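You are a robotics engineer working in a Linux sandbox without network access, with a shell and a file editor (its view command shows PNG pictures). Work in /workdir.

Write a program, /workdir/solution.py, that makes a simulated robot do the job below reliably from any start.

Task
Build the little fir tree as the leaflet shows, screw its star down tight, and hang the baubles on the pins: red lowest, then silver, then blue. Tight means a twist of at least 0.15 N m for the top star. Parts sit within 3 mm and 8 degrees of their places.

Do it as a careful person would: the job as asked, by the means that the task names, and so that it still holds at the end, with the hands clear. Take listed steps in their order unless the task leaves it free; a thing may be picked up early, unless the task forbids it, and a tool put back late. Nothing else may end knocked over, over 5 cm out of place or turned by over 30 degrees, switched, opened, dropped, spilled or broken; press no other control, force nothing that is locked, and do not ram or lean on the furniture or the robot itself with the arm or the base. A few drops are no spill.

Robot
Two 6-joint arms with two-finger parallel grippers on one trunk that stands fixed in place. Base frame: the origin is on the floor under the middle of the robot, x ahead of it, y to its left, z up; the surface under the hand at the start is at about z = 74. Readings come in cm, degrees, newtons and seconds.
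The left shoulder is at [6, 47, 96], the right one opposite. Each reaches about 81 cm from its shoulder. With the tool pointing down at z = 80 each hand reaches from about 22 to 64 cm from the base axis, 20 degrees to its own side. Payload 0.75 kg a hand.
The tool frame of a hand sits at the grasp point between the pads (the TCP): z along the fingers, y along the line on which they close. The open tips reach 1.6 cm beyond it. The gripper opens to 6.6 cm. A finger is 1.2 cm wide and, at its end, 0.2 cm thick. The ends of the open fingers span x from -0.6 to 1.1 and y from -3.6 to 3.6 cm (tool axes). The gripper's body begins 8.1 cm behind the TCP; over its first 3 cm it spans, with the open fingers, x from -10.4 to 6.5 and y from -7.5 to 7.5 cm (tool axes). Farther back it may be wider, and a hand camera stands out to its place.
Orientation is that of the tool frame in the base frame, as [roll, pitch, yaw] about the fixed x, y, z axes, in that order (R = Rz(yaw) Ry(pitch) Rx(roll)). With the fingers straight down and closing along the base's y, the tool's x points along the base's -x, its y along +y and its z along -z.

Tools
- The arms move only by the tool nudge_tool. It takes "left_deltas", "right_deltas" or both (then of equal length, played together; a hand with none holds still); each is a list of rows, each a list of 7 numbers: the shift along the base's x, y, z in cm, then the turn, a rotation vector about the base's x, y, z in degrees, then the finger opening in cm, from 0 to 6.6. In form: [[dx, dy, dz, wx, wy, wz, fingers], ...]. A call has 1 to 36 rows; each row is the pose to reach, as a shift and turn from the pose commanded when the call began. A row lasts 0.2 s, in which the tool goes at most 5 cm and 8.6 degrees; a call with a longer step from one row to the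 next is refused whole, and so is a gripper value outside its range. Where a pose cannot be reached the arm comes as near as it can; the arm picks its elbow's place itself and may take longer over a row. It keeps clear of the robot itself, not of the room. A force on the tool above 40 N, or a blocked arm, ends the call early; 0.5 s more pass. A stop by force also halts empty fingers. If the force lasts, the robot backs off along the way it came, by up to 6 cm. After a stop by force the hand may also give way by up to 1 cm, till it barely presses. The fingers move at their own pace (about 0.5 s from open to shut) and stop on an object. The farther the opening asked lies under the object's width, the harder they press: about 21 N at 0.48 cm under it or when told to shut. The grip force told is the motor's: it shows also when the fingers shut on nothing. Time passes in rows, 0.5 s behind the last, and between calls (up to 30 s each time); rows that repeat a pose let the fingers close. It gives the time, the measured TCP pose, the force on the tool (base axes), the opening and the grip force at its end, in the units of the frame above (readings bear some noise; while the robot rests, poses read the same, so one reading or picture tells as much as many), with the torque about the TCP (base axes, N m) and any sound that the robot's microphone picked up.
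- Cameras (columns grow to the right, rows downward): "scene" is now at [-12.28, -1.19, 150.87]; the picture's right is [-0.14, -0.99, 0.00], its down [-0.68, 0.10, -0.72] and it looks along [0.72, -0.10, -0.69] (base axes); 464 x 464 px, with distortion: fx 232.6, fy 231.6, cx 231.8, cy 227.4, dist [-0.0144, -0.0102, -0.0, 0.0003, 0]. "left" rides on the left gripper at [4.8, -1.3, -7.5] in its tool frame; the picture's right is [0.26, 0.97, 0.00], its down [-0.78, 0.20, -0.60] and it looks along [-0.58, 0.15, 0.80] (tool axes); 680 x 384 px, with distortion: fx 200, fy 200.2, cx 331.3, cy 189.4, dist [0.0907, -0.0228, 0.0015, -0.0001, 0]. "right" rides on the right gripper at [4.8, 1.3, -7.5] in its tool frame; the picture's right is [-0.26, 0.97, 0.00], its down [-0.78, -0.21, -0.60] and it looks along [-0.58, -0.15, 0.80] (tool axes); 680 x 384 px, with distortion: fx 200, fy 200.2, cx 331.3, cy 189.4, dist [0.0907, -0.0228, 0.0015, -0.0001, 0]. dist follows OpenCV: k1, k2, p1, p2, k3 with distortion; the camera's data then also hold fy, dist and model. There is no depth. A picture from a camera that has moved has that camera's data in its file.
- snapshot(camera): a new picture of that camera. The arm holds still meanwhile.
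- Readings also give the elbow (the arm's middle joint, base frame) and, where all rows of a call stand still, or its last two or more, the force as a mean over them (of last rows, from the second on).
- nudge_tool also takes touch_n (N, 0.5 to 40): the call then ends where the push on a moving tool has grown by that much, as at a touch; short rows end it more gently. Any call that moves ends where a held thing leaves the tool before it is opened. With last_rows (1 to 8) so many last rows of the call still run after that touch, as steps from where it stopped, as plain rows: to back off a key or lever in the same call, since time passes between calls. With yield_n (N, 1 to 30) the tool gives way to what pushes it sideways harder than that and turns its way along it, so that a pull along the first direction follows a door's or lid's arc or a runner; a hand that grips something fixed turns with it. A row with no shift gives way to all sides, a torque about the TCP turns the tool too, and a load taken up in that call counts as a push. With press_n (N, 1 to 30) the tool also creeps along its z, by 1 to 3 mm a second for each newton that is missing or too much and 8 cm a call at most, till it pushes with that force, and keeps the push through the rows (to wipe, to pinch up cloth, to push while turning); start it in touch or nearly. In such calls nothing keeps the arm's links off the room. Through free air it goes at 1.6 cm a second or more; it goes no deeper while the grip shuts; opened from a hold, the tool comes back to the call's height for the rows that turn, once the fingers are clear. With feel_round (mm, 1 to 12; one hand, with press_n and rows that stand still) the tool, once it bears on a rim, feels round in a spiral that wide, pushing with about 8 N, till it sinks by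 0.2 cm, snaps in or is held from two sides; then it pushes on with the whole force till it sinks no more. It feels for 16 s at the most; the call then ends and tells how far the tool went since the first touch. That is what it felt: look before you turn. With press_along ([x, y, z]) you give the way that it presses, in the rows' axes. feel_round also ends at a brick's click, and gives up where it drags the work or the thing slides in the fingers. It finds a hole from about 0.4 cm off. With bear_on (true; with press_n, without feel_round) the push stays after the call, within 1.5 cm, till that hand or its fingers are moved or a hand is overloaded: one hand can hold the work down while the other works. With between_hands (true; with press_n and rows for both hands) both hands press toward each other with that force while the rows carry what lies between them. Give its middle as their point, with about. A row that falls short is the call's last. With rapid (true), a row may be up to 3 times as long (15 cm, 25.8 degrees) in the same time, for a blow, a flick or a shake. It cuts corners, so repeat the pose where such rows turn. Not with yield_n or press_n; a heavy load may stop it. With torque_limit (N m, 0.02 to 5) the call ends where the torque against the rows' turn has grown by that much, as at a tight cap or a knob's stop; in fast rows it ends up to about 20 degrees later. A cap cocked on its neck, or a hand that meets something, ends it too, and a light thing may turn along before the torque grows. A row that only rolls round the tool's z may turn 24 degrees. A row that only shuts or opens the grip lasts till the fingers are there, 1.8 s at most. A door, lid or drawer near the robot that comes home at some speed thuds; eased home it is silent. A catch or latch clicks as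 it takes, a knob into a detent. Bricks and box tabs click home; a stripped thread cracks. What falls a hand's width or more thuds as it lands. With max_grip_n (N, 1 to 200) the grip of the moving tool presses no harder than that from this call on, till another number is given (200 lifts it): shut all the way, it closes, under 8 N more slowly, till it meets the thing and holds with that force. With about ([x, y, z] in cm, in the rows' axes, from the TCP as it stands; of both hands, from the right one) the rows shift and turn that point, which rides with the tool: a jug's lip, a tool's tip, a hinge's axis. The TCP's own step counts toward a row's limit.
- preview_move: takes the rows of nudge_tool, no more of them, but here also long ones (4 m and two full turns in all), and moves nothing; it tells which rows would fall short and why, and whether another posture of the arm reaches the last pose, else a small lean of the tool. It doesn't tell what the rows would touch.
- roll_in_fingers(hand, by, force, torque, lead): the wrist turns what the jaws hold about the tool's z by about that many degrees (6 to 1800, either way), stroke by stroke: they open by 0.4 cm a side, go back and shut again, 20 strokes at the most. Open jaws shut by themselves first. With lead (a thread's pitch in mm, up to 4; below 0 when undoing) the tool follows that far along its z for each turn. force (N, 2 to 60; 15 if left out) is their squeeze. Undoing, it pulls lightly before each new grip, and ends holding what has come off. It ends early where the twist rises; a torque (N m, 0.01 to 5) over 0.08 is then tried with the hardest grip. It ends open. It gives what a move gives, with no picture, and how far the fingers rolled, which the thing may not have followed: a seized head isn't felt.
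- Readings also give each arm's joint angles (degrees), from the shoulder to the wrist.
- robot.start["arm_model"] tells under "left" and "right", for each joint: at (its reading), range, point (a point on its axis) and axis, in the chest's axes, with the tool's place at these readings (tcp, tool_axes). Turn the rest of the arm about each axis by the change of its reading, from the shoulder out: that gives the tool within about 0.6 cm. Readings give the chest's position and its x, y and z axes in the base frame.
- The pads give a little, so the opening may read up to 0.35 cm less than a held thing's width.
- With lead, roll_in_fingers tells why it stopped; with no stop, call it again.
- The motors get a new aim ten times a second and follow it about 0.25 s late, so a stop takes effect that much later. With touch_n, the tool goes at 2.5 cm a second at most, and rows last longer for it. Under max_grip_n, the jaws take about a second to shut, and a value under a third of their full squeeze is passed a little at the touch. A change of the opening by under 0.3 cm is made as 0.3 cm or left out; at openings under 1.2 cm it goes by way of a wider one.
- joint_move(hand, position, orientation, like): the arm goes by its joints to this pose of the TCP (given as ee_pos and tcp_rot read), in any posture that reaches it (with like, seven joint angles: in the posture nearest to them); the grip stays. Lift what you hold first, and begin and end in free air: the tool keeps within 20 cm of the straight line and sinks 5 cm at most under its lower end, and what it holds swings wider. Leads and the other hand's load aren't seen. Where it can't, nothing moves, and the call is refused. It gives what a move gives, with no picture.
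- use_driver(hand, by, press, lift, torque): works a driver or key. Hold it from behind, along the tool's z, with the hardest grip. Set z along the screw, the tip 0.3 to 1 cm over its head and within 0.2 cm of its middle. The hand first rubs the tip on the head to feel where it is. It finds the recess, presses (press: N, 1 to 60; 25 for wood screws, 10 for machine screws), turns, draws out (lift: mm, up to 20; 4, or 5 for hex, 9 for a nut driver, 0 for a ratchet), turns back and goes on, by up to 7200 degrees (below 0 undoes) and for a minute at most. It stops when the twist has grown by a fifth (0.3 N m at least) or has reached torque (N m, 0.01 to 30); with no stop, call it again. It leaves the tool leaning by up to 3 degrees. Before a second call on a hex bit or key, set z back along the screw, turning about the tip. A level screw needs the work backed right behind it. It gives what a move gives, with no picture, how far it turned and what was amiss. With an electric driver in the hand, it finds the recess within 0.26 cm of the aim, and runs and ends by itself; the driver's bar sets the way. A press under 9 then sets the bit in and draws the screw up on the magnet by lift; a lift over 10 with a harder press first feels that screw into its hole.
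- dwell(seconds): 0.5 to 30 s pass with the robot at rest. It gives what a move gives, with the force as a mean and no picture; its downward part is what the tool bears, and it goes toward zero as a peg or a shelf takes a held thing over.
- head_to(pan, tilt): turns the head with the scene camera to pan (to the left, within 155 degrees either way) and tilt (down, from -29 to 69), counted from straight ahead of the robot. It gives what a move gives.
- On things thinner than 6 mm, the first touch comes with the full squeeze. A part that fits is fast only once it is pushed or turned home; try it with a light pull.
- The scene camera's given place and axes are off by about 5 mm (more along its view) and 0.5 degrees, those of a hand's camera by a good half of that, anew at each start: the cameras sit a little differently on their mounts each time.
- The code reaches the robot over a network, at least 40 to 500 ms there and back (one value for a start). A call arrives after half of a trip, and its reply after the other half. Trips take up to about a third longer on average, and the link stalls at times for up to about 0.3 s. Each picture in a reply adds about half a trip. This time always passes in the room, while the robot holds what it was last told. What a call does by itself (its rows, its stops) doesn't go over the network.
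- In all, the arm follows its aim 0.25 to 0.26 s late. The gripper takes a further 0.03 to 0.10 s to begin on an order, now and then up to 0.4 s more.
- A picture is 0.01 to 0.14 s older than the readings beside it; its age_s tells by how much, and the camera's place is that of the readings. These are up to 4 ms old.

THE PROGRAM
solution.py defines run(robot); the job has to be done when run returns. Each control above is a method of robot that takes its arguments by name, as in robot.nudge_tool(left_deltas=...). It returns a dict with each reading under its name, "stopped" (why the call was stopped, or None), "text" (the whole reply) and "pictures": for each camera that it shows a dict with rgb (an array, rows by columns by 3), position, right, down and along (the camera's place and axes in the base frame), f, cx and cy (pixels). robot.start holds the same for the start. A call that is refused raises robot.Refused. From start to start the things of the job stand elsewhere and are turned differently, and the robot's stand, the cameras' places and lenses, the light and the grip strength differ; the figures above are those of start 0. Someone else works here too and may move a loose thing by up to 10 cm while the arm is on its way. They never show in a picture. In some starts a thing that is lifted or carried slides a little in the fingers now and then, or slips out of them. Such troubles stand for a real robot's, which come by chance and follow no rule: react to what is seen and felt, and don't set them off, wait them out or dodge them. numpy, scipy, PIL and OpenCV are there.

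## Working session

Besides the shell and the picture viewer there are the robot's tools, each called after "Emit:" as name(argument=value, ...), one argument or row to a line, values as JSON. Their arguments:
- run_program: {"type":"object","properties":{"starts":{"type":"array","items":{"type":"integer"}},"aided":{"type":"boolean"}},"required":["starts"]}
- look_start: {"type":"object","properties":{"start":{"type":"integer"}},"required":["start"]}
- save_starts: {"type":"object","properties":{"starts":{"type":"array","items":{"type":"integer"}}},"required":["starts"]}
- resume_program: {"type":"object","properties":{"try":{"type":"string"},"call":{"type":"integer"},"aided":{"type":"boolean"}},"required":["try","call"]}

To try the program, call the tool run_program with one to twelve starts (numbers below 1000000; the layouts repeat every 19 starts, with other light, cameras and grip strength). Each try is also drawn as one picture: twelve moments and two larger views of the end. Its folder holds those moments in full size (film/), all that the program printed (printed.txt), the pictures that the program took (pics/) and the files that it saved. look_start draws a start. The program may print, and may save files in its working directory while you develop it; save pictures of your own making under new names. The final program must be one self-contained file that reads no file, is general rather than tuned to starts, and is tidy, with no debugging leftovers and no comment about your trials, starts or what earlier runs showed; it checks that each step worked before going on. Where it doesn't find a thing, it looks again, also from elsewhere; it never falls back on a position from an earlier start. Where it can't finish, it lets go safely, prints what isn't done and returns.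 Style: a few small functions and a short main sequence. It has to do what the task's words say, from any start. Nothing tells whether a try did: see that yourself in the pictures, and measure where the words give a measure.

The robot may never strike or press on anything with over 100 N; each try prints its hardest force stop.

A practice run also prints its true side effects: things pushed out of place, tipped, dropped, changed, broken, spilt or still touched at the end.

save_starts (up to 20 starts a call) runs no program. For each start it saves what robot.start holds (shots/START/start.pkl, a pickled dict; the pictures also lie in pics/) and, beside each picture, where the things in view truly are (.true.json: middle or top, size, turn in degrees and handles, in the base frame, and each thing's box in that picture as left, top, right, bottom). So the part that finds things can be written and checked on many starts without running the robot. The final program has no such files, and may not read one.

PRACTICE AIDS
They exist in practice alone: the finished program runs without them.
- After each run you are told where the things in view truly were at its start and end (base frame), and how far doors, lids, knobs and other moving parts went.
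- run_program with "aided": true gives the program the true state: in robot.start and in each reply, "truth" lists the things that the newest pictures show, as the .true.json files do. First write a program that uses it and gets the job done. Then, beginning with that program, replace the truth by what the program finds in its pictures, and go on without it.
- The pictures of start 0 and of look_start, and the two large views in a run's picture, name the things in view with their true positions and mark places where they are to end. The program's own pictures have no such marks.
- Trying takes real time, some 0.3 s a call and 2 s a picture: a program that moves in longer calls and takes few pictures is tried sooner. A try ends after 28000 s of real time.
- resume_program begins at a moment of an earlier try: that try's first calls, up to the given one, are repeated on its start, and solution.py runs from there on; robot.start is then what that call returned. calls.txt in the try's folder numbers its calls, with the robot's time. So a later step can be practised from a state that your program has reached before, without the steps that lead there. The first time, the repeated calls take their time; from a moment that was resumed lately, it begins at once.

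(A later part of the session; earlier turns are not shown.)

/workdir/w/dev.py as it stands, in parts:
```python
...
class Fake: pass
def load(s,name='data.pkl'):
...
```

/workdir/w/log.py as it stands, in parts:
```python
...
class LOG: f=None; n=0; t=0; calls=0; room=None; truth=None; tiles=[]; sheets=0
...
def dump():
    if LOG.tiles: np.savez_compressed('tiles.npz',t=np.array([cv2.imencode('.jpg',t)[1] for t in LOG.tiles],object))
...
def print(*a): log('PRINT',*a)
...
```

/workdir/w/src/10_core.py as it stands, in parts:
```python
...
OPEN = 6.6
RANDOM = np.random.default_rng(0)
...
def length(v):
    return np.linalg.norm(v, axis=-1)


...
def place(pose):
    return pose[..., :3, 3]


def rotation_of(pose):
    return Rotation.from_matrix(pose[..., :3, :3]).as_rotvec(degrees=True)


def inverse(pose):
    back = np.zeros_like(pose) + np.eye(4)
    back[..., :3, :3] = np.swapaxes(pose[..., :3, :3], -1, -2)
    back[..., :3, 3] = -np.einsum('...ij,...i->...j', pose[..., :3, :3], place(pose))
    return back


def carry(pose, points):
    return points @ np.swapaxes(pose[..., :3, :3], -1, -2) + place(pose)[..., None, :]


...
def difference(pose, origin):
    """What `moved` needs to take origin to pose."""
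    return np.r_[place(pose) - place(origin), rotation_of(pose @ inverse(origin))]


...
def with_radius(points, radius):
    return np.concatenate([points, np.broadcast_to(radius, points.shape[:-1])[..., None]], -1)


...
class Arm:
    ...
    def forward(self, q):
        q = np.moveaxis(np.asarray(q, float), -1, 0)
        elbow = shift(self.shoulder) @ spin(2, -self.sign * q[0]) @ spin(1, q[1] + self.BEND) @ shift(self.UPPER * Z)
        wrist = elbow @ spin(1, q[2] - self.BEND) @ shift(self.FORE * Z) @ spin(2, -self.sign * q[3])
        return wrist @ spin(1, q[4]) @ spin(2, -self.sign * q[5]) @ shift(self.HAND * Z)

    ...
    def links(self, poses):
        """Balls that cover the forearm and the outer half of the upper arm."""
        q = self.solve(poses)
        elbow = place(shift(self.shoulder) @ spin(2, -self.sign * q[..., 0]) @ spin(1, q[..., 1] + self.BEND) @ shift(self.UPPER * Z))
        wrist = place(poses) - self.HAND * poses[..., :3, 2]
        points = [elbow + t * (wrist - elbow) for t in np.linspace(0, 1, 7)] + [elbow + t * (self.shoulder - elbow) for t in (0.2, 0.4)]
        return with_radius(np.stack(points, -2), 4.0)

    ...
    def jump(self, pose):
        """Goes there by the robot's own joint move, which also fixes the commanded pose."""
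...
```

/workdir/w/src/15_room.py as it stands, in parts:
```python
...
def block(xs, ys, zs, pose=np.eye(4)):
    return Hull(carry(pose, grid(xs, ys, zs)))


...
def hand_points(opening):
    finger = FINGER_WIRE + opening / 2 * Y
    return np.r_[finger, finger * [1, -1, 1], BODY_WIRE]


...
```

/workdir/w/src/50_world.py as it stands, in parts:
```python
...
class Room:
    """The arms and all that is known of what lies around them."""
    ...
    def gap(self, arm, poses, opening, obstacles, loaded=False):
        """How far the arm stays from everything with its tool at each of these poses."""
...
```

```bash
cd /workdir; cat w/log.py w/x2.py w/sim.py w/dev.py w/tiles.py w/k4.py w/build.sh
```

```text
import time,traceback,pickle
warnings.simplefilter('ignore')
np.set_printoptions(precision=2, suppress=True, linewidth=200)
class LOG: f=None; n=0; t=0; calls=0; room=None; truth=None; tiles=[]; sheets=0
def log(*a):
    if not LOG.f: LOG.f=open('log.txt','w')
    builtins.print(f'{LOG.calls} {LOG.t:.0f}s',*a,file=LOG.f,flush=True)
def _virtual(v,centre,half,n=200):
    z=unit(centre-v.eye); x=unit(v.pose[:3,0]-z*(v.pose[:3,0]@z)); y=np.cross(z,x); d=length(centre-v.eye)
    g=(np.arange(n)+.5)/n*2*half-half; P=centre+g[None,:,None]*x+g[:,None,None]*y
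    uv=v.project(P).astype(np.float32); im=cv2.remap(v.rgb,uv[...,0],uv[...,1],cv2.INTER_CUBIC)
    def pr(p):
        q=p-v.eye; s=d/(q@z); return (np.stack([q@x*s,q@y*s],-1)+half)/(2*half)*n-.5
    return im,pr
def tile(v,items,centre,half,label):
    im,pr=_virtual(v,centre,half)
    for shape,pose in items:
        p,_,_,w=outline(shape,pose,v.eye)
        for u in pr(p[w>0]):
            if np.all(abs(u)<5000): cv2.circle(im,(int(round(u[0]*8)),int(round(u[1]*8))),6,(255,0,255),-1,cv2.LINE_AA,3)
    cv2.putText(im,f'{LOG.calls} {label}',(2,12),0,.4,(255,255,0)); LOG.tiles.append(im)
def dump():
    if LOG.tiles: np.savez_compressed('tiles.npz',t=np.array([cv2.imencode('.jpg',t)[1] for t in LOG.tiles],object))
def state():
    room=LOG.room; idx=lambda b: None if b is None else 'stand' if b is room.stand else b.side
    return dict(call=LOG.calls,start={k:room.robot.start[k] if k!='pictures' else {c:{a:b for a,b in p.items() if a!='rgb'} for c,p in room.robot.start[k].items()} for k in ('arm_model','chest position','pictures')},parts=[(p.kind.name,idx(p.base),p.seat) for p in room.parts],front=room.front,steps=[h.hull.points for h in room.steps],solids=[h.hull.points for h in room.solids],
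      arms=[{k:getattr(a,k) for k in ('gains','offsets','mount','given_mount','level','aim','goal','exact','opening')} for a in room.arms])
STATES=[]
def mark(name): STATES.append((name,state())); log('MARK',name,'cpu %.0f'%time.process_time()); dump(); pickle.dump(STATES,open('states.pkl','wb'))
def restore(robot,S):
    class R: start=dict(robot.start,**S['start'])
    room=Room(R); room.robot=robot; room.front=S['front']; room.steps=[Hull(p) for p in S['steps']]; room.solids=[Hull(p) for p in S['solids']]
    for a,d in zip(room.arms,S['arms']): a.robot=robot; a.__dict__.update(d)
    room.parts=[Part(KINDS[n],T) for n,b,T in S['parts']]; room.stand=[p for p in room.parts if p.kind is STAND][0]
    for p,(n,b,T) in zip(room.parts,S['parts']): p.base={None:None,'stand':room.stand,'left':room.arms[0],'right':room.arms[1]}[b]
    LOG.room=room; LOG.calls=S['call']; return room
KINDS={k.name:k for k in KIT+[STAND]}
class Spy:
    def __init__(s,r): s.r=r; s.start=r.start; s.Refused=r.Refused
    def __getattr__(s,k):
        def f(**kw):
            r=getattr(s.r,k)(**kw); LOG.calls+=1; LOG.t=r.get('time',LOG.t); LOG.last=r
            t=r.get('truth')
            if t: LOG.truth=t.get('things',[]) if isinstance(t,dict) else t
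            txt=[l for l in r['text'].split('\n') if any(w in l.lower() for w in ('sound','heard','thud','click','crack','short'))]
            if r['stopped'] or txt: log('  !!',k,r['stopped'],txt)
            return r
        return f
def spy(name,before=None,after=None):
    f=globals()[name]
    def g(*a,**k):
        b=before(*a,**k) if before else None
        r=f(*a,**k)
        if after: after(r,b,*a,**k)
        return r
    globals()[name]=g
def _refit(r,b,part,views):
    log('refit',part.kind.name,r,'%.2f'%merit(part.kind,part.pose,views),place(part.pose),difference(part.pose,b)); tile(views[-1],[(part.kind.shape,part.pose)],place(part.pose),3+part.kind.reach*.8,'fit')
spy('refit',lambda part,views:part.pose,_refit)
def _held(r,b,part,views):
    log('held',part.kind.name,len(views),'%.2f'%merit(part.kind,part.seat,views),difference(part.seat,b)); tile(views[-1],[(part.kind.shape,part.seat)],place(part.seat),3+part.kind.reach*.3,'held')
spy('refit_held',lambda part,views:part.seat,_held)
def _tree(r,b,room,views):
    log('tree',r,LOG.score,place(room.stand.pose),'%.1f'%heading(room.stand.pose[:3,0]),difference(room.stand.pose,b)[[0,1,2,5]]); tile(views[-1],[(STAND.shape,room.stand.pose)],place(room.stand.pose)+16.5*Z,4,'tree')
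spy('refit_tree',lambda room,views:room.stand.pose,_tree)
def _pm(r,b,room,arm,part,target): log('plan',part.kind.name,arm.side,'cost %.2f'%r[1],'pitch %.0f'%(90-angle((part.pose@r[0])[:3,2],-Z)))
spy('plan_move',None,_pm)
def lag(arm): return place(arm.pose) - place(arm.pose_at(arm.goal))
spy('close_on',None,lambda r,b,arm,part,grip:log('closed',part.kind.name,arm.side,arm.width,lag(arm)))
spy('plan_way',None,lambda r,b,room,arm,part,target:log('way cost %.2f'%r[1]))
spy('spot_pot',None,lambda r,b,room:log('pot',r))
spy('sink',lambda *a:LOG.calls,lambda r,b,part,pose,enough:(LOG.calls-b>1 or not r) and log('  WIGGLES',LOG.calls-b-1,r,pose[2,3]-TABLE-part.kind.rise,lag(part.base)))
def _h(r,b,room,part,target,views): log('height',r and round(r,2),'%.2f'%part.kind.shown(part.pose,views),difference(part.seat,target.seat)); tile(views[-1],[(part.kind.shape,part.pose)],place(part.pose),3,'seat')
spy('height_on_post',None,_h)
def _b(r,b,target,views): log('bough',r,'%.2f'%LOG.score,difference(target.bough.pose,b)); [tile(v,[(target.bough.kind.shape,target.bough.pose)],place(target.root),3,'pin') for v in views]
spy('refit_bough',lambda target,views:target.bough.pose,_b)
def _g(r,b,room,part,target,views): log('hangs',r,'%.2f'%LOG.score,(inverse(target.root)@part.pose@shift(RING*Z))[:3,3]); tile(views[-1],[(part.kind.shape,part.pose)],place(part.pose)+Z,3.5,'hangs')
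spy('hangs',None,_g)
spy('add_found',lambda room,*a:len(room.parts),lambda r,b,room,*a:log('found',len(room.parts),[(p.kind.name,place(p.pose).round(1).tolist()) for p in room.parts[b:]] if b>1 else ''))
spy('hand_over',lambda *a:log('handover'))
def print(*a): log('PRINT',*a)
import builtins
def guarded(f):
    def run(robot):
        try: f(Spy(robot))
        except Exception: log(traceback.format_exc()); builtins.print(traceback.format_exc()[-400:])
        dump()
    return run
def star_test(room,part,target):
    arm=part.base; ob=arm.partner
    look_at_tree(room,arm,STUD-1)
    hover=target.ways(np.zeros((1,1)))[0][0,0]
    # start at the anticlockwise end of the wrist's range
    yaws=np.arange(0,360,5.); P=hover@spin(2,yaws)@inverse(part.seat); q5=arm.solve(P)[:,5]*-arm.sign
    hover=hover@spin(2,yaws[np.argmin(abs(q5+100))])
    travel(room,arm,shift(Z)@hover@inverse(part.seat)); v=feel(arm,part); arm.line(hover@inverse(part.seat),step=.4)
    room.keep_out=np.concatenate([with_radius(carry(shift(-2*Z)@arm.pose@spin(2,a),BODY_WIRE),1.) for a in range(0,360,30)])
    V=glances(room,ob,place(room.stand.pose)+(STUD+.7)*Z,2,13.,10.); room.keep_out=np.zeros((0,4))
    sp=fit(STAR.shape,part.pose,V,(.4,.4,.4,5,5,5),reach=.35); log('star by observer',difference(sp,part.pose))
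    p0=room.stand.pose; refit_tree(room,V); room.stand.put(shift(place(part.pose)-place(sp))@room.stand.pose); log('stand corr',difference(room.stand.pose,p0))
    hover=shift(place(room.stand.pose)-place(p0))@hover
    def pic(t):
        w=ob.look(); c=place(room.stand.pose)+(STUD+1)*Z; tile(w,[],c,3.5,t)
        p=fit(STAR.shape,part.pose,[w],(.3,.3,.4,3,3,5),reach=.35); return 'seen foot %.2f'%(p[2,3]-STAR_FOOT-TABLE),difference(p,part.pose)
    def foot(): return part.pose[2,3]-STAR_FOOT-TABLE
    def at(h,yaw): return moved(hover,[0,0,h-STUD-1.5,0,0,yaw])@inverse(part.seat)
    def show(t): log('  ',t,'foot %.2f'%foot(),'lag',lag(arm),'rot',difference(arm.pose,arm.pose_at(arm.goal))[3:],'f',arm.force,'tq',arm.torque,'w',arm.width)
    arm.line(at(STUD+.3,0),step=.3); show('above'); log(pic('above'))
    arm.line(at(STUD-.6,0),step=.2); show('on'); log(pic('on')); mark('star_on')
    for k in range(16):
        for a in range(3):
            h=foot()-.55
            arm.line(*[at(h,-60*a-y) for y in (30,60)]); show(f'stroke{k}.{a}')
        log(pic(f'st{k}'))
        if abs(arm.torque[2])>.25: break
        h=foot(); arm.line(at(h,-180),step=.2); arm.grip(6.6); arm.line(*[at(h,y) for y in (-120,-60,0)]); arm.grip(0); show('regrip')
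    arm.grip(6.6); arm.line(shift(3.5*Z)@arm.pose_at(arm.goal))
@guarded
def run(robot):
    room=LOG.room=Room(robot)
    survey(room); mark('survey')
    for a in room.arms:
        p=fit(STAND.shape,room.stand.pose,[v for v in LOG.views[-8:] if v.arm is a],(.5,.5,.5,.1,.1,10),reach=.35); log(a.side,'stand',place(p),a.offsets)
    if not attempt(room,move_stand): return
    mark('stand')
    for lv in range(10):
        if not attempt(room,thread,OnPost(room,lv)): return
        mark(f'done{lv}')
    tg=OnStud(room,STAR)
    if attempt(room,fetch,tg):
        part=fetch(room,tg); mark('heldstar'); star_test(room,part,tg); part.put(part.pose,room.stand)
    mark('star')
    for kind,b in zip(BAUBLES,BOUGHS):
        bough=next(p for p in room.parts if p.kind is b)
        for end in (0,180):
            attempt(room,hang,OnPin(room,kind,bough,end),tries=3); mark(f'hung {kind.name}{end}')
    park(room,*room.arms)
"kinematic dry run of solution.py (no pictures): catches coding errors"
import sys,pickle,os; os.chdir('/tmp'); exec(compile(open('/workdir/solution.py').read(),'solution.py','exec')); exec(open('/workdir/w/db.py').read())
s=int(sys.argv[1]); ST=pickle.load(open(f'/workdir/shots/{s}/start.pkl','rb'))
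class Rob:
    Refused=type('Refused',(Exception,),{})
    def __init__(s): s.start=ST; s.r=dict(ST); s.r['stopped']=None; s.r['text']=''; s.T={}; s.t=0
    def pose(s,side):
        if side not in s.T: T=shift(ST[side+'_ee_pos']); T[:3,:3]=Rotation.from_euler('xyz',ST[side+'_tcp_rot'],degrees=True).as_matrix(); s.T[side]=T
        return s.T[side]
    def set(s,side,T):
        s.T[side]=T; a=LOG.room.arms[side=='right']; q=a.backward(T); T=a.forward(2*q-a.command(q,np.zeros(6)))
        s.r[side+'_ee_pos']=place(T).tolist(); s.r[side+'_tcp_rot']=Rotation.from_matrix(T[:3,:3]).as_euler('xyz',degrees=True).tolist(); s.r['time']=s.t; return dict(s.r)
    def joint_move(s,hand,position,orientation,like):
        T=shift(position); T[:3,:3]=Rotation.from_euler('xyz',orientation,degrees=True).as_matrix(); s.t+=1.5; return s.set(hand,T)
    def nudge_tool(s,left_deltas=None,right_deltas=None,**k):
        side='left' if left_deltas else 'right'; rows=left_deltas or right_deltas; s.t+=.2*len(rows)+.8; s.r[side+'_grip_width']=rows[-1][6] or s.r[side+'_grip_width']-(1.3 if s.r[side+'_grip_width']!=getattr(s,'w'+side,0) else 0)
        if not rows[-1][6]: setattr(s,'w'+side,s.r[side+'_grip_width'])
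        return s.set(side,moved(s.pose(side),rows[-1][:6]))
    def snapshot(s,camera):
        if camera=='scene': return ST
        a=LOG.room.arms[camera=='right']; p=dict(ST['pictures'][camera]); T=a.reading@a.given_mount; s.t+=.4
        p.update(position=place(T),right=T[:3,0],down=T[:3,1],along=T[:3,2]); return dict(s.r,pictures={camera:p})
fit=lambda shape,pose,*a,**k:pose
settle=lambda kind,poses,*a:poses[0]
merit=lambda *a:.7
calibrate=lambda *a:0
Arm.command=lambda s,q,t:q
def map_furniture(room,views):
    k=known_room(room.robot,s); LOG.room=room; room.steps,room.solids,room.front=k.steps,k.solids,k.front; room.known=k.parts[1:]
def add_found(room,*a): room.parts[1:]=room.known
_ev=evidence
evidence=lambda shape,poses,views,blur=0:(_ev(shape,poses,views,blur)[0]*0+.7,1)
refit_tree=lambda *a:True
refit_held=lambda *a:True
staining=lambda sp,poses,v:.7
run(Rob())
import pickle,time,glob,sys,os
for f in sorted(glob.glob('/workdir/w/src/*.py')): exec(compile(open(f).read(),f,'exec'))
np.set_printoptions(precision=2, suppress=True, linewidth=200)
warnings.simplefilter('ignore')
class Fake: pass
def load(s,name='data.pkl'):
    f=sorted(glob.glob(f'/workdir/runs/*_start{s}/{name}'))[-1]; D=pickle.load(open(f,'rb'))
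    rb=Fake(); rb.start=D.get('start') or pickle.load(open(f'/workdir/shots/{s}/start.pkl','rb'))
    arms=[Arm(rb,'left'),Arm(rb,'right')]
    arms[0].partner,arms[1].partner=arms[::-1]
    for a,(o,m) in zip(arms,D['cal']): a.offsets,a.mount=o,m
    views=[]
    for e in D['log']:
        a=arms[e['arm']=='right']; a.width=e['width']; a.partner.joints,a.partner.width=e['other'],e['ow']; v=View(e['pic'],a); v.tag=e['tag']; v.e=e; views.append(v)
    return D,arms,views
def sheet(ims,cols,out='/workdir/w/a.png'):
    h=max(i.shape[0] for i in ims); w=max(i.shape[1] for i in ims); W=np.zeros((h*((len(ims)+cols-1)//cols),w*cols,3),np.uint8)
    for k,i in enumerate(ims): W[h*(k//cols):h*(k//cols)+i.shape[0],w*(k%cols):w*(k%cols)+i.shape[1]]=i
    cv2.imwrite(out,W[...,::-1])
def virtual(v,centre,half,n=240,up=Z):
    "picture re-aimed at centre, upright, spanning +-half cm; returns image and projector"
    z=unit(centre-v.eye); x=unit(np.cross(z,up)); y=np.cross(z,x); d=length(centre-v.eye)
    g=(np.arange(n)+.5)/n*2*half-half; P=centre+g[None,:,None]*x+g[:,None,None]*y
    uv=v.project(P).astype(np.float32); im=cv2.remap(v.rgb,uv[...,0],uv[...,1],cv2.INTER_CUBIC)
    def pr(p):
        q=p-v.eye; s=d/(q@z); return (np.stack([q@x*s,q@y*s],-1)+half)/(2*half)*n-.5
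    return im,pr
def dots(im,uv,c=(255,0,255),r=1):
    for u in np.reshape(uv,(-1,2)): 
        if np.all(abs(u)<5000): cv2.circle(im,(int(round(u[0]*8)),int(round(u[1]*8))),int(r*8),c,-1,cv2.LINE_AA,3)

def show(shape,pose,v,half=3,n=264,label=None):
    im,pr=virtual(v,place(pose),half,n); p,_,_,w=outline(shape,pose,v.eye); dots(im,pr(p[w>0]),r=.9)
    if label: cv2.putText(im,label,(2,12),0,.42,(255,255,0))
    return im
def near(views,c,n=4,far=40):
    return sorted([v for v in views if v.sees(c) and length(v.eye-c)<far],key=lambda v:length(v.eye-c))[:n]
import json
KINDS={k.name:k for k in KIT+[STAND]}
class LOG: pass
def loadrun(run,k=0):
    "room at mark k (name or index) of a run"
    ST=pickle.load(open(f'/workdir/runs/{run}/states.pkl','rb')); S=ST[k][1] if isinstance(k,int) else dict(ST)[k]
    rb=Fake(); rb.start=dict(pickle.load(open('/workdir/shots/0/start.pkl','rb')),**S['start'])
    room=Room(rb); room.front=S['front']; room.steps=[Hull(p) for p in S['steps']]; room.solids=[Hull(p) for p in S['solids']]
    for a,d in zip(room.arms,S['arms']): a.__dict__.update(d); a.joints=a.goal
    room.parts=[Part(KINDS[n],T) for n,b,T in S['parts']]; room.stand=room.parts[0]
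    for p,(n,b,T) in zip(room.parts,S['parts']): p.base={None:None,'stand':room.stand,'left':room.arms[0],'right':room.arms[1]}[b]
    room.run=run; room.call=S['call']; return room
def pics(room,first=1,last=10**6,width=OPEN):
    "hand views of the run (partner at rest)"
    V=[]
    for f in sorted(glob.glob(f'/workdir/runs/{room.run}/pics/*.json')):
        n,c=os.path.basename(f)[:-5].split('_')[:2]
        if c=='scene' or not first<=int(n)<=last: continue
        p=json.load(open(f)); p['rgb']=cv2.imread(f[:-4]+'png')[...,::-1].copy(); a=room.arms[c=='right']; a.width=width; j=a.partner.joints; a.partner.joints=a.partner.solve(a.partner.rest); v=View(p,a); a.partner.joints=j; v.n=int(n); V.append(v)
    return V
"tiles.py rundir [first [last]] -> w/a.png"
import sys,numpy as np,cv2,glob
T=[]
for a in sys.argv[1:]:
    d,*r=a.split(':'); t=list(np.load(glob.glob(f'/workdir/runs/{d}*/tiles.npz')[0] if '_' not in d else f'/workdir/runs/{d}/tiles.npz',allow_pickle=True)['t'])
    T+=t[int(r[0]) if r and r[0] else 0:int(r[1]) if len(r)>1 and r[1] else None]
T=[cv2.imdecode(np.asarray(t,np.uint8),1) for t in T]; c=min(7,len(T)); W=np.zeros((200*((len(T)+c-1)//c),200*c,3),np.uint8)
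for k,t in enumerate(T): W[200*(k//c):200*(k//c)+200,200*(k%c):200*(k%c)+200]=t
cv2.imwrite('/workdir/w/a.png',W[...,::-1]); print(len(T))
exec(open('/workdir/w/dev.py').read()); exec(open('/workdir/w/db.py').read())
def mk(s):
    rb=Fake(); rb.start=pickle.load(open(f'/workdir/shots/{s}/start.pkl','rb')); room=known_room(rb,s)
    if room.stand.kind is not STAND:
        room.stand=Part(STAND,upright([45,3,74],10)); room.parts.insert(0,room.stand)
    for x in room.arms: x.joints=x.goal=x.solve(x.rest)
    return room
if __name__=='__main__' and len(sys.argv)>1:
  STAND.grip=Grip(0.89,anchor=14.5,sides=4,pitches=(40,90),depths=(0,0.3))
  for s in map(int,sys.argv[1:]):
    room=mk(s); st=room.stand; st.put(upright(place(st.pose),-40+wrap(heading(st.pose[:3,0])+40,90))); o=[]
    for a in room.arms:
        tg=WorkSpot(room,STAND); g,c=cost_of(plan_move,room,a,st,tg)
        if g is None: o.append('---'); continue
        T=st.pose; st.base,st.seat=a,inverse(g); w=plan_way(room,a,st,tg)[0]; st.put(T); o.append(f'{c:.1f} p{90-angle((T@g)[:3,2],-Z):.0f} {place(w[-1])[:2]}')
    print(s,place(st.pose)[:2],heading(st.pose[:3,0]).round(),*o,flush=True)
#!/bin/bash
# usage: build.sh tail.py  -> solution.py
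cd /workdir; cat w/src/*.py "$@" > solution.py; python -m py_compile solution.py && wc -l solution.py
```

```bash
cd /workdir; ls runs | tail -20; for s in 25 29 31; do grep -n -i "body\|reach" runs/019_start$s/log.txt | head -3 | cut -c1-400; done; head -c 600 runs/019_start29/calls.txt; echo; grep -n "MARK" runs/019_start22/log.txt | tail -5
```

```text
017_start12
017_start3
017_start6
017_start7
018_start19
018_start20
018_start22
018_start25
018_start26
018_start29
018_start31
018_start37
019_start19
019_start20
019_start22
019_start25
019_start26
019_start29
019_start31
019_start37
43:173 382s   !! nudge_tool None ["right hand out of reach, approached as far as the arm can: row 5 (row 5: the arm would meet the robot's body; short by 0.4 cm and 0.0 degrees)"]
44:174 383s PRINT the right arm stopped: out of reach
39:162 349s   !! nudge_tool None ["left hand out of reach, approached as far as the arm can: row 35 (row 35: the arm would meet the robot's body; short by 2.0 cm and 3.0 degrees)"]
40:162 349s PRINT the left arm stopped: out of reach
39:162 338s   !! nudge_tool None ["left hand out of reach, approached as far as the arm can: row 35 (row 35: the arm would meet the robot's body; short by 2.6 cm and 4.0 degrees)"]
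40:162 338s PRINT the left arm stopped: out of reach
1 1.4 s joint_move
2 3.4 s joint_move
3 3.6 s snapshot
4 7.1 s nudge_tool
5 7.3 s snapshot
6 10.0 s nudge_tool
7 10.2 s snapshot
8 13.3 s nudge_tool
9 13.4 s snapshot
10 15.4 s nudge_tool
11 15.5 s snapshot
12 18.0 s nudge_tool
13 18.2 s snapshot
14 21.5 s nudge_tool
15 21.7 s snapshot
16 24.6 s nudge_tool
17 24.7 s snapshot
18 27.5 s nudge_tool
19 27.6 s snapshot
20 29.9 s nudge_tool
21 30.1 s snapshot
22 32.2 s nudge_tool
23 32.4 s snapshot
24 35.3 s nudge_tool
25 35.5 s snapshot
26 38.4 s nudge_tool
27 38.5 s snapshot
28 40.5 s nudge_tool
29 40.6 s snapshot
30 43.3 s nudge_tool
31 43.5 s sn
115:353 754s MARK done7 cpu 93
128:383 812s MARK done8 cpu 96
147:423 898s MARK done9 cpu 102
158:449 956s MARK heldstar cpu 109
169:464 984s MARK star_on cpu 111
```

```bash
cd /workdir; cat > w/e4.py <<'EOF'
@guarded
def run(robot):
    room=LOG.room=Room(robot)
    for a in room.arms: a.jump(a.rest)
    D=[]; import re
    for k in range(900):
        a=room.arms[k%2]
        while True:
            q=RANDOM.uniform(a.LOW,a.HIGH); T=a.forward(q); p=place(T)
            pts=carry(T,hand_points(OPEN))
            if not (12<p[0]<55 and -25<p[1]*a.sign<55 and 76<p[2]<112 and pts[:,2].min()>75): continue
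            if k%3 and min(pts[:,0].min(),a.links(T)[:5,0].min())>22: continue
            break
        path=a.goal+np.linspace(0,1,37)[1:,None]*(q-a.goal)
        rows=[[*difference(P,a.aim).tolist(),OPEN] for P in a.forward(path)]
        try: r=robot.r.preview_move(**{a.side+'_deltas':rows}); t=r['text'] if isinstance(r,dict) else str(r)
        except Exception as e: t='EXC '+str(e)
        D.append((a.side,path,t))
    pickle.dump(D,open('prev.pkl','wb'))
EOF
w/build.sh w/log.py w/e4.py
```

```text
1859 solution.py
```

Emit:
run_program(
  starts=[0],
)

```text
start 0: the program ran to its end; ended at 99 s after 902 calls; force stops 0; side effects: none; picture: runs/020_start0/film.png
truly, at the start (base frame, cm): tree stand middle [47.2, -7.3, 83.9], turned 31.0 degrees; trunk sleeve middle [62.6, -40.8, 75.5], turned 83.0 degrees; longest bough middle [44.3, 21.5, 76.2], turned -83.0 degrees; spacer bead middle [49.8, -23.8, 75.7], turned 79.0 degrees; long bough middle [57.0, 25.8, 76.0], turned 99.0 degrees; spacer bead middle [58.4, -28.5, 75.7], turned 58.0 degrees; medium bough middle [38.8, 20.9, 76.2], turned -83.0 degrees; spacer bead middle [47.6, -34.5, 75.7], turned -121.0 degrees; short bough middle [49.7, 22.2, 76.1], turned -83.0 degrees; spacer bead middle [53.0, -30.8, 75.7], turned -49.0 degrees; shortest bough middle [33.3, 20.3, 76.1], turned -83.0 degrees; red ring bauble middle [58.2, -48.4, 77.1], turned 153.0 degrees; red ring bauble middle [47.5, -29.3, 75.7], turned -11.0 degrees; silver ring bauble middle [29.8, -40.2, 77.1], turned -146.0 degrees; silver ring bauble middle [38.2, -23.4, 77.1], turned 7.0 degrees; blue ring bauble middle [36.5, -38.3, 76.3], turned 104.0 degrees
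truly, at the end (base frame, cm): tree stand middle [47.2, -7.3, 83.9], turned 31.0 degrees; trunk sleeve middle [62.6, -40.8, 75.5], turned 83.0 degrees; longest bough middle [44.3, 21.5, 76.2], turned -83.0 degrees; spacer bead middle [49.8, -23.8, 75.7], turned 79.0 degrees; long bough middle [57.0, 25.8, 76.0], turned 99.0 degrees; spacer bead middle [58.4, -28.5, 75.7], turned 58.0 degrees; medium bough middle [38.8, 20.9, 76.2], turned -83.0 degrees; spacer bead middle [47.6, -34.5, 75.7], turned -121.0 degrees; short bough middle [49.7, 22.2, 76.1], turned -83.0 degrees; spacer bead middle [53.0, -30.8, 75.7], turned -49.0 degrees; shortest bough middle [33.3, 20.3, 76.1], turned -83.0 degrees; red ring bauble middle [58.2, -48.4, 77.1], turned 153.0 degrees; red ring bauble middle [47.5, -29.3, 75.7], turned -11.0 degrees; silver ring bauble middle [29.8, -40.2, 77.1], turned -146.0 degrees; silver ring bauble middle [38.2, -23.4, 77.1], turned 7.0 degrees; blue ring bauble middle [36.5, -38.3, 76.3], turned 104.0 degrees
```

```bash
cd /workdir; export OMP_NUM_THREADS=1 OPENBLAS_NUM_THREADS=1; cat > w/t10.py <<'EOF'
exec(open('/workdir/w/dev.py').read()); import re,collections
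D=pickle.load(open('/workdir/runs/020_start0/prev.pkl','rb'))
c=collections.Counter(re.sub(r'[\d.]+','N',re.sub(r'(\d+, )+','',t))[:230] for s,p,t in D)
for k,v in c.most_common(8): print(v,repr(k))
print([t for s,p,t in D if 'body' in t][0][:900])
EOF
python w/t10.py
```

```text
540 'every row is in reach'
75 'right hand would fall short: row N (row N: joint N at its end (N is at the shoulder); short by N cm and N degrees; another posture of the arm reaches the last pose)'
64 "left hand would fall short: row N (row N: the arm would meet the robot's body; short by N cm and N degrees; no clear posture reaches the last pose from here)"
54 "right hand would fall short: row N (row N: the arm would meet the robot's body; short by N cm and N degrees; no clear posture reaches the last pose from here)"
52 'left hand would fall short: row N (row N: joint N at its end (N is at the shoulder); short by N cm and N degrees; another posture of the arm reaches the last pose)'
11 "left hand would fall short: row N (row N: the arm can't take that pose from this posture; short by N cm and N degrees; another posture of the arm reaches the last pose)"
11 "left hand would fall short: row N (row N: the arm would meet the robot's body; short by N cm and N degrees; no clear posture reaches the last pose from here; it does with the tool turned by [-N-N] degrees about the base axes)"
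9 "right hand would fall short: row N (row N: the arm would meet the robot's body; short by N cm and N degrees; no clear posture reaches the last pose from here; it does with the tool turned by [-N] degrees about the base axes)"
right hand would fall short: row 28, 29, 30, 31, 32, 33, 34, 35, 36 (row 28: the arm would meet the robot's body; short by 1.1 cm and 1.0 degrees; no clear posture reaches the last pose from here)
```

```bash
cd /workdir; export OMP_NUM_THREADS=1 OPENBLAS_NUM_THREADS=1; cat > w/t10.py <<'EOF'
exec(open('/workdir/w/dev.py').read()); import re,collections
D=pickle.load(open('/workdir/runs/020_start0/prev.pkl','rb'))
rb=Fake(); rb.start=pickle.load(open('/workdir/shots/0/start.pkl','rb')); room=Room(rb); A={a.side:a for a in room.arms}
ok=[];bad=[];lim=[]
for s,p,t in D:
    m=re.search(r'\(row (\d+): ([^;]*)',t); n=int(m.group(1))-1 if m else 36
    ok+=[(s,q) for q in p[:n]]
    if m and 'body' in m.group(2): bad.append((s,p[n],p[n-1]))
    elif m: lim.append((m.group(2)[:12],p[n]))
pickle.dump((ok,bad),open('/workdir/w/body.pkl','wb'))
print(len(ok),len(bad)); print(collections.Counter(l for l,q in lim))
for l in sorted(set(l for l,q in lim)): print(l,np.array([q for k,q in lim if k==l][:4]).round())
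for s,q,_ in bad[:26]:
    a=A[s]; T=a.forward(q); pts=carry(T,hand_points(OPEN)); i=pts[:,0].argmin(); L=a.links(T)
    print(s[0],q.round(),'tcp',place(T).round(),'minx pt',pts[i].round(),'wrist',L[6,:3].round(),'elbow',L[0,:3].round())
EOF
python w/t10.py
```

```text
29474 189
Counter({'joint 6 at i': 77, 'joint 4 at i': 59, "the arm can'": 16, 'the arm is s': 11, 'joint 5 at i': 4, 'joint 2 at i': 3, 'joint 3, 4 a': 1})
joint 2 at i [[  80.   42.   76.  -76.   85.  -97.]
 [  63.   47.   69. -136.   42.  -27.]
 [  64.   63.   38.  -62.   78. -121.]]
joint 3, 4 a [[-42.  22. 158. 101. 100.  20.]]
joint 4 at i [[  39.  -12.  172.  154.   87.   51.]
 [  62.    1.  127. -117.   44.  -47.]
 [ -35.  -15.  162.  112.  106.   58.]
 [ -37.  -18.  156.  126.   84.   43.]]
joint 5 at i [[  21.   21.  100.  103.   77.  130.]
 [  57.   34.   92. -105.   97. -105.]
 [  70.   36.   99. -115.  104.  -76.]
 [  69.   55.   67.  -72.  107. -120.]]
joint 6 at i [[ 86. -29. 141. -75.  72. -87.]
 [123. -12. 156. -60.  84. -45.]
 [ 12. -41. 161.  56.  56. 139.]
 [ 26. -31. 137.  56.  22. 148.]]
the arm can' [[  67.   -7.  144.  -89.   98.  -90.]
 [  39.   -5.  131.  -95.   55.  -97.]
 [  57.   16.  122.  -97.   87.  -86.]
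 [  31.  -13.  140.  -95.   76. -113.]]
the arm is s [[  76.   29.   83. -111.   45.  -55.]
 [  87.   34.   78. -110.  100.  -94.]
 [  54.   26.   91.  117.   39.  121.]
 [  60.   31.   69.  -93.   50.  -99.]]
r [-35. -11. 155.  15.  52. -65.] tcp [ 19. -51.  83.] minx pt [ 12. -53.  90.] wrist [ 21. -57. 102.] elbow [  6. -47. 127.]
r [ 63.  26. 137. -46.  97. -72.] tcp [ 25. -41.  90.] minx pt [ 10. -32.  87.] wrist [ 19. -23.  92.] elbow [ 15. -30. 120.]
l [ 61.   8. 130.   5.  67. -60.] tcp [15. 27. 85.] minx pt [ 9. 24. 93.] wrist [ 21.  21. 103.] elbow [ 11.  38. 125.]
r [ 35.   3. 145.  46.  43. 138.] tcp [ 19. -26.  83.] minx pt [ 12. -36.  94.] wrist [ 25. -34. 100.] elbow [ 12. -43. 126.]
r [ 61. -15. 144. -13.  97. -86.] tcp [ 13. -43.  94.] minx pt [  4. -31. 101.] wrist [ 16. -28. 108.] elbow [  5. -49. 127.]
l [ 55.  -7. 142. -14. 105. -10.] tcp [13. 44. 96.] minx pt [  8.  37. 102.] wrist [ 19.  28. 105.] elbow [  7.  45. 127.]
l [-16.  40. 160. 129.  99. -59.] tcp [36. 40. 86.] minx pt [14. 49. 87.] wrist [19. 51. 87.] elbow [ 29.  54. 115.]
r [ 25.  36. 149. 112.  94. -50.] tcp [ 23. -19.  88.] minx pt [ 16. -26.  84.] wrist [ 24. -39.  87.] elbow [ 26. -38. 117.]
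r [ 50.  27. 142. -28. 112. -92.] tcp [ 17. -47.  95.] minx pt [  9. -33.  94.] wrist [ 22. -28.  90.] elbow [ 18. -32. 120.]
r [  91.   23.  156. -127.   87.   68.] tcp [ 21. -17.  91.] minx pt [  0. -27.  93.] wrist [  6. -29.  91.] elbow [  6. -30. 121.]
l [ 86.  16. 149. -45.  81.  91.] tcp [21. 39. 88.] minx pt [ 3. 24. 92.] wrist [ 7. 26. 94.] elbow [  7.  33. 123.]
r [ 85.  15. 144. -96.  71.  15.] tcp [ 27. -20.  90.] minx pt [  4. -23.  91.] wrist [  8. -23.  95.] elbow [  7. -33. 123.]
r [ 54.  41. 107.  -7.  99. 119.] tcp [ 21. -31.  81.] minx pt [ 17. -24.  88.] wrist [ 30. -15.  89.] elbow [ 20. -27. 115.]
l [114. -17. 147. -21.  93.  49.] tcp [10. 38. 94.] minx pt [ -7.  30. 108.] wrist [ -2.  29. 107.] elbow [  7.  50. 126.]
l [  5.   8. 155.  71. 109.  48.] tcp [ 15.  28. 100.] minx pt [ 12.  39. 100.] wrist [25. 45. 96.] elbow [ 16.  46. 125.]
l [-25.  -8. 161.  51.  99. -59.] tcp [15. 34. 97.] minx pt [10. 42. 97.] wrist [ 20.  53. 100.] elbow [  7.  48. 127.]
r [-48.   6. 136.  12.  85.  -9.] tcp [ 18. -54.  88.] minx pt [ 13. -62.  93.] wrist [ 25. -67. 102.] elbow [ 12. -54. 125.]
l [  6. -37. 151.   3.  74.  60.] tcp [17. 45. 92.] minx pt [ 10.  47. 100.] wrist [ 20.  45. 111.] elbow [ -7.  48. 123.]
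r [-46.  12. 148.  47. 101.  48.] tcp [ 22. -43.  95.] minx pt [ 13. -57.  87.] wrist [ 21. -63.  96.] elbow [ 14. -56. 124.]
r [-68. -14. 144.  17. 104. -66.] tcp [ 13. -50.  96.] minx pt [  7. -57.  98.] wrist [ 14. -67. 107.] elbow [  5. -46. 127.]
l [-40.  27. 138.  32. 108.  56.] tcp [20. 45. 93.] minx pt [14. 60. 86.] wrist [26. 64. 91.] elbow [ 21.  59. 120.]
r [ 27.  14. 155.  99.  86.  42.] tcp [ 17. -19.  94.] minx pt [ 11. -29.  95.] wrist [ 23. -38.  94.] elbow [ 17. -41. 124.]
l [-70. -49. 162.  52.  95. -71.] tcp [22. 44. 98.] minx pt [  4.  54. 110.] wrist [  9.  55. 108.] elbow [ -0.  30. 120.]
l [  47.   25.  167. -134.  102.   79.] tcp [34. 38. 93.] minx pt [11. 34. 93.] wrist [14. 38. 91.] elbow [ 18.  34. 121.]
l [ 65. -12. 144. -10.  76. -41.] tcp [15. 37. 89.] minx pt [ 7. 32. 95.] wrist [ 15.  27. 107.] elbow [  6.  48. 127.]
r [-70. -59. 151.  13.  85.  27.] tcp [ 13. -53.  96.] minx pt [  3. -56. 104.] wrist [  9. -54. 115.] elbow [ -2. -26. 117.]
```

```bash
cd /workdir; export OMP_NUM_THREADS=1 OPENBLAS_NUM_THREADS=1; cat > w/t11.py <<'EOF'
exec(open('/workdir/w/dev.py').read()); import re,collections
D=pickle.load(open('/workdir/runs/020_start0/prev.pkl','rb'))
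rb=Fake(); rb.start=pickle.load(open('/workdir/shots/0/start.pkl','rb')); room=Room(rb); A={a.side:a for a in room.arms}
OK=[];BAD=[];c=collections.Counter()
for s,p,t in D:
    a=A[s]; m=re.search(r'\(row (\d+): ([^;]*)',t); n=int(m.group(1))-1 if m else 36
    T=a.forward(p); rot=length(rotation_of(T@inverse(a.rest)))
    flip=rot[:n+1].max()>170
    if m: c[(m.group(2)[:14],flip)]+=1
    def pts(T):
        P=np.concatenate([with_radius(carry(T,hand_points(OPEN)),0.),a.links(T)[...,:7,:]],-2); P[...,1]*=a.sign; return P
    OK.append(pts(T[:n]))
    if m and 'body' in m.group(2) and not flip: BAD.append(pts(T[n]))
print(c)
OK=np.concatenate(OK); BAD=np.array(BAD); pickle.dump((OK.astype('f4'),BAD),open('/workdir/w/body.pkl','wb')); print(OK.shape,BAD.shape)
P=OK[:,:-7,:3].reshape(-1,3)
# least x reached by hand points, per (y,z) cell
print('    ',*['%3d'%y for y in range(-12,72,4)])
for z in range(120,72,-3):
    m=P[(P[:,2]>=z)&(P[:,2]<z+3)]
    print('%3d '%z,*['%3.0f'%m[(m[:,1]>=y)&(m[:,1]<y+4),0].min(initial=99) for y in range(-12,72,4)])
EOF
python w/t11.py
```

```text
Counter({('the arm would ', np.False_): 172, ('joint 6 at its', np.True_): 77, ('joint 4 at its', np.True_): 59, ('the arm would ', np.True_): 17, ("the arm can't ", np.True_): 16, ('the arm is str', np.True_): 11, ('joint 5 at its', np.True_): 4, ('joint 2 at its', np.True_): 3, ('joint 3, 4 at ', np.True_): 1})
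(29474, 314, 4) (172, 314, 4)
     -12  -8  -4   0   4   8  12  16  20  24  28  32  36  40  44  48  52  56  60  64  68
120    4   6   2   7   6   7   7   3   5   1  -1  -2  -2  -0   9   8   3  -1   0   2   6
117   -0   3   6   1   1   4   4   1  -2  -1  -3  -4  -4  -3   6   6   4   4  -2  -1  20
114    1   4   3  -1   1   2   1  -0  -3  -3  -3  -5  -6  -4  -3   6   7   6  -0   7  16
111    3   4   4  -3  -2  -1   2  -4  -4  -3  -4  -4  -7  -7  -4   5   5   3   2   5  10
108    1   1   4  -3  -4  -1   0   0  -4  -5  -6  -4  -5  -5  -0   6   3   4   1   2   6
105   -0  -0   2   2  -4  -3  -2  -3  -3  -6  -9 -10  -6  -3   0   4   4   3   2   3   9
102    2  -1   1   4  -4  -2  -3  -6  -6  -6  -9  -9  -9  -3   0   4   4   3   1   4  11
 99    3   4   5   1  -5  -3  -5  -7  -8  -7  -8  -7  -7  -1   4   5   3   2   2   5   5
 96    4   6   5  -2  -3  -1  -5  -8  -6  -7  -6  -2  -6  -4   2   8   2   2   3   4   4
 93    8   9   4  -2  -4  -2  -2  -7  -6  -7  -5  -2   2   3   3   9   2   4   4   6   7
 90    7   8   4   4   2  -4   1  -3  -4  -4  -2  -3   3   9  12  12   7   7   9   7   6
 87   13   8   6   4   2  -0   5  -2  -5   0  -2  -2  -1  12  13  14  13  10   8   7  10
 84   13  14   9   6   7   1   4   6  -2  -0  -1   1  10  15  16  16  13  10   8   8  19
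 81   15  19  19   7  15  18  15  11  13   7   3  10  15  17  17  17  15  16  16  19  99
 78   18  99  20  19  21  19  18  18  18  19  20  18  17  18  18  17  17  17  17  16  21
 75   99  99  34  22  21  21  34  18  18  27  25  18  20  18  21  20  19  22  18  20  99
```

```bash
cd /workdir; export OMP_NUM_THREADS=1 OPENBLAS_NUM_THREADS=1; cat > w/t12.py <<'EOF'
exec(open('/workdir/w/dev.py').read())
OK,BAD=pickle.load(open('/workdir/w/body.pkl','rb')); OK=OK[::6]
def test(S,show=0):
    g=lambda P:np.min([(s.gap(P[...,:3])-P[...,3]).min(-1) for s in S],0)
    b,o=g(BAD),g(OK); print('bad gaps',np.percentile(b,[50,80,90,95,100]),'ok<0 %.3f <2 %.3f'%((o<0).mean(),(o<2).mean()))
    for P in BAD[np.argsort(-b)[:show]]:
        H=P[:-7,:3]; print('  tips',H[:40].mean(0).round(),'minx',H[H[:,0].argmin()].round(),'minz',H[H[:,2].argmin()].round(),'wrist',P[-1,:3].round(),'elbow',P[-7,:3].round())
test([block([-30,14],[-60,60],[0,88])])
test([block([-30,18],[-70,70],[0,85]),block([-30,15],[37,57],[0,100])],14)
test([block([-30,19],[-70,70],[0,86]),block([-30,16],[36,58],[0,104]),block([-30,9],[-70,70],[0,150])],10)
EOF
python w/t12.py
```

```text
bad gaps [0.59 2.11 3.2  4.74 9.9 ] ok<0 0.008 <2 0.024
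bad gaps [-2.09 -1.19 -0.65 -0.23  1.55] ok<0 0.042 <2 0.099
  tips [19. 49. 91.] minx [16. 60. 90.] minz [20. 48. 81.] wrist [30. 61. 96.] elbow [ 18.  54. 123.]
  tips [26. 50. 90.] minx [16. 47. 98.] minz [22. 50. 85.] wrist [ 29.  47. 106.] elbow [  7.  47. 127.]
  tips [21. 46. 89.] minx [16. 43. 87.] minz [31. 48. 83.] wrist [35. 49. 97.] elbow [ 20.  48. 123.]
  tips [24. 39. 93.] minx [16. 42. 88.] minz [29. 50. 87.] wrist [ 30.  52. 101.] elbow [ 13.  48. 126.]
  tips [24. 41. 92.] minx [16. 44. 88.] minz [30. 51. 85.] wrist [ 33.  52. 100.] elbow [ 16.  49. 125.]
  tips [25. 48. 91.] minx [16. 49. 89.] minz [30. 58. 87.] wrist [ 30.  60. 102.] elbow [ 14.  51. 125.]
  tips [27. 39. 95.] minx [15. 43. 98.] minz [19. 46. 85.] wrist [24. 55. 94.] elbow [ 19.  53. 123.]
  tips [18. 42. 98.] minx [ 9. 33. 94.] minz [16. 39. 85.] wrist [22. 28. 90.] elbow [ 18.  32. 120.]
  tips [17. 38. 92.] minx [15. 40. 88.] minz [19. 38. 83.] wrist [ 28.  28. 100.] elbow [ 15.  39. 124.]
  tips [20. 44. 98.] minx [15. 43. 95.] minz [25. 51. 88.] wrist [ 32.  55. 101.] elbow [ 15.  50. 125.]
  tips [23. 18. 80.] minx [18. 15. 80.] minz [36. 15. 76.] wrist [36. 23. 89.] elbow [ 25.  32. 115.]
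  tips [15. 34. 93.] minx [11. 36. 90.] minz [24. 34. 84.] wrist [31. 30. 97.] elbow [ 19.  39. 123.]
  tips [17. 40. 92.] minx [15. 35. 94.] minz [28. 36. 89.] wrist [ 26.  30. 102.] elbow [ 12.  42. 126.]
  tips [20. 48. 86.] minx [ 14.  57. 102.] minz [25. 53. 79.] wrist [ 19.  57. 100.] elbow [  8.  49. 126.]
bad gaps [-4.25 -2.34 -1.84 -1.28  0.55] ok<0 0.865 <2 0.919
  tips [19. 49. 91.] minx [16. 60. 90.] minz [20. 48. 81.] wrist [30. 61. 96.] elbow [ 18.  54. 123.]
  tips [21. 46. 89.] minx [16. 43. 87.] minz [31. 48. 83.] wrist [35. 49. 97.] elbow [ 20.  48. 123.]
  tips [24. 39. 93.] minx [16. 42. 88.] minz [29. 50. 87.] wrist [ 30.  52. 101.] elbow [ 13.  48. 126.]
  tips [24. 41. 92.] minx [16. 44. 88.] minz [30. 51. 85.] wrist [ 33.  52. 100.] elbow [ 16.  49. 125.]
  tips [25. 48. 91.] minx [16. 49. 89.] minz [30. 58. 87.] wrist [ 30.  60. 102.] elbow [ 14.  51. 125.]
  tips [27. 39. 95.] minx [15. 43. 98.] minz [19. 46. 85.] wrist [24. 55. 94.] elbow [ 19.  53. 123.]
  tips [18. 42. 98.] minx [ 9. 33. 94.] minz [16. 39. 85.] wrist [22. 28. 90.] elbow [ 18.  32. 120.]
  tips [17. 38. 92.] minx [15. 40. 88.] minz [19. 38. 83.] wrist [ 28.  28. 100.] elbow [ 15.  39. 124.]
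  tips [20. 44. 98.] minx [15. 43. 95.] minz [25. 51. 88.] wrist [ 32.  55. 101.] elbow [ 15.  50. 125.]
  tips [23. 18. 80.] minx [18. 15. 80.] minz [36. 15. 76.] wrist [36. 23. 89.] elbow [ 25.  32. 115.]
```

```bash
cd /workdir; sed -n 128,160p runs/019_start22/log.txt | cut -c1-200; ls runs/019_start22/pics | grep png | tail -24 | tr '\n' ' '; for s in 20 26 37; do echo; grep -n "tree False" runs/019_start$s/log.txt | head -4 | cut -c1-150;  grep MARK runs/019_start$s/log.txt | tail -1; done
```

```text
383 812s MARK done8 cpu 96
388 824s refit shortest bough True 0.69 [31.57 36.91 76.09] [ 0.   -0.   -0.03 -0.26 -0.11  0.1 ]
388 824s plan shortest bough left cost 0.58 pitch 47
392 835s closed shortest bough left 2.89 [-0.   -0.18 -0.14]
394 836s held shortest bough 1 0.70 [ 0.28 -0.    0.07  0.01  0.67 -0.08]
394 836s way cost 0.36
398 844s held shortest bough 2 0.69 [-0.05 -0.01  0.05 -0.02  0.12 -0.1 ]
398 844s tree False [0.14 0.12] [36.46  5.26 74.06] -40.3 [0. 0. 0. 0.]
400 848s pot [36.   5.6 74. ]
406 863s held shortest bough 3 0.70 [ 0.06  0.01 -0.02 -0.16 -0.94  0.22]
406 863s tree False [0.19 0.18] [36.   5.6 74. ] -40.3 [0. 0. 0. 0.]
406 863s tree False [0.18 0.17] [36.   5.6 74. ] -37.3 [0. 0. 0. 0.]
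406 863s PRINT the stand is not to be seen
407 865s way cost 0.35
411 872s held shortest bough 2 0.71 [-0.01  0.   -0.04  0.06  0.86 -0.08]
411 872s tree True [0.16 0.27] [36.5   5.27 74.  ] -37.3 [ 0.5  -0.33  0.    0.  ]
411 872s way cost 0.35
413 880s held shortest bough 1 0.66 [ 0.02 -0.01  0.   -0.   -0.27 -0.07]
423 898s height -0.04 0.59 [ 0.03 -0.05 -0.04 -0.18  0.2  -6.31]
423 898s MARK done9 cpu 102
428 909s refit star True 0.70 [ 35.3  -28.9   75.56] [ 0.02 -0.02 -0.1  -0.79  0.16 -0.27]
428 909s refit silver bauble True 0.54 [ 37.42 -34.1   75.99] [ 0.02 -0.04 -0.11  0.21  0.45  3.22]
432 918s closed star right 2.39 [0.23 0.08 0.11]
434 920s held star 1 0.43 [ -0.12  -0.01  -0.24  -0.01 -13.21  -0.34]
434 920s handover
440 936s held star 3 0.42 [ 0.08 -0.01 -0.24 -0.02 -1.36 -0.31]
444 946s   !! nudge_tool stopped in row 2 (right hand): the held thing left the tool; the commanded pose is now the measured one []
444 946s closed star left 0.68 [-0.78 -0.32 -0.08]
448 949s held star 2 0.53 [-0.24 -0.03  1.85 -1.28 -1.54  0.34]
449 956s way cost 0.00
449 956s MARK heldstar cpu 109
453 964s held star 2 0.34 [ 0.01  0.   -0.04 -0.02  0.41  0.03]
453 964s tree True [0.31 0.29] [36.52  5.24 74.01] -37.3 [ 0.02 -0.03  0.01  0.  ]
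460_left.png 468_left.png 471_left.png 474_right.png 476_right.png 478_right.png 482_right.png 485_left.png 487_left.png 488_right.png 490_left.png 496_left.png 497_right.png 500_left.png 502_left.png 504_left.png 507_right.png 509_right.png 511_right.png 513_right.png 517_right.png 526_right.png 534_right.png 543_right.png 
72:246 568s tree False [0.21 0.19] [35.43  4.78 74.05] -40.2 [0. 0. 0. 0.]
133:400 909s tree False [0.2  0.16] [35.42  4.58 74.1 ] -41.6 [0. 0. 0. 0.]
136:408 930s tree False [0.02 0.15] [34.8  4.  74. ] -41.6 [0. 0. 0. 0.]
137:408 930s tree False [0.04 0.17] [34.8  4.  74. ] -8.6 [0. 0. 0. 0.]
385 877s MARK done8 cpu 91

131:399 836s tree False [0.03 0.19] [36.78  3.7  73.98] -39.9 [0. 0. 0. 0.]
134:407 856s tree False [0.02 0.16] [36.   4.4 74. ] -39.9 [0. 0. 0. 0.]
135:407 856s tree False [0.02 0.15] [36.   4.4 74. ] -32.4 [0. 0. 0. 0.]
139:412 863s tree False [0.1  0.15] [36.   4.4 74. ] -32.4 [0. 0. 0. 0.]
384 802s MARK done8 cpu 87

117:363 847s tree False [0.13 0.14] [35.93  4.77 73.98] -40.0 [0. 0. 0. 0.]
120:371 868s tree False [0.11 0.19] [34.8  4.8 74. ] -40.0 [0. 0. 0. 0.]
121:371 868s tree False [0.13 0.19] [34.8  4.8 74. ] -47.5 [0. 0. 0. 0.]
125:376 880s tree False [0.14 0.15] [34.8  4.8 74. ] -47.5 [0. 0. 0. 0.]
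347 806s MARK done7 cpu 94
```

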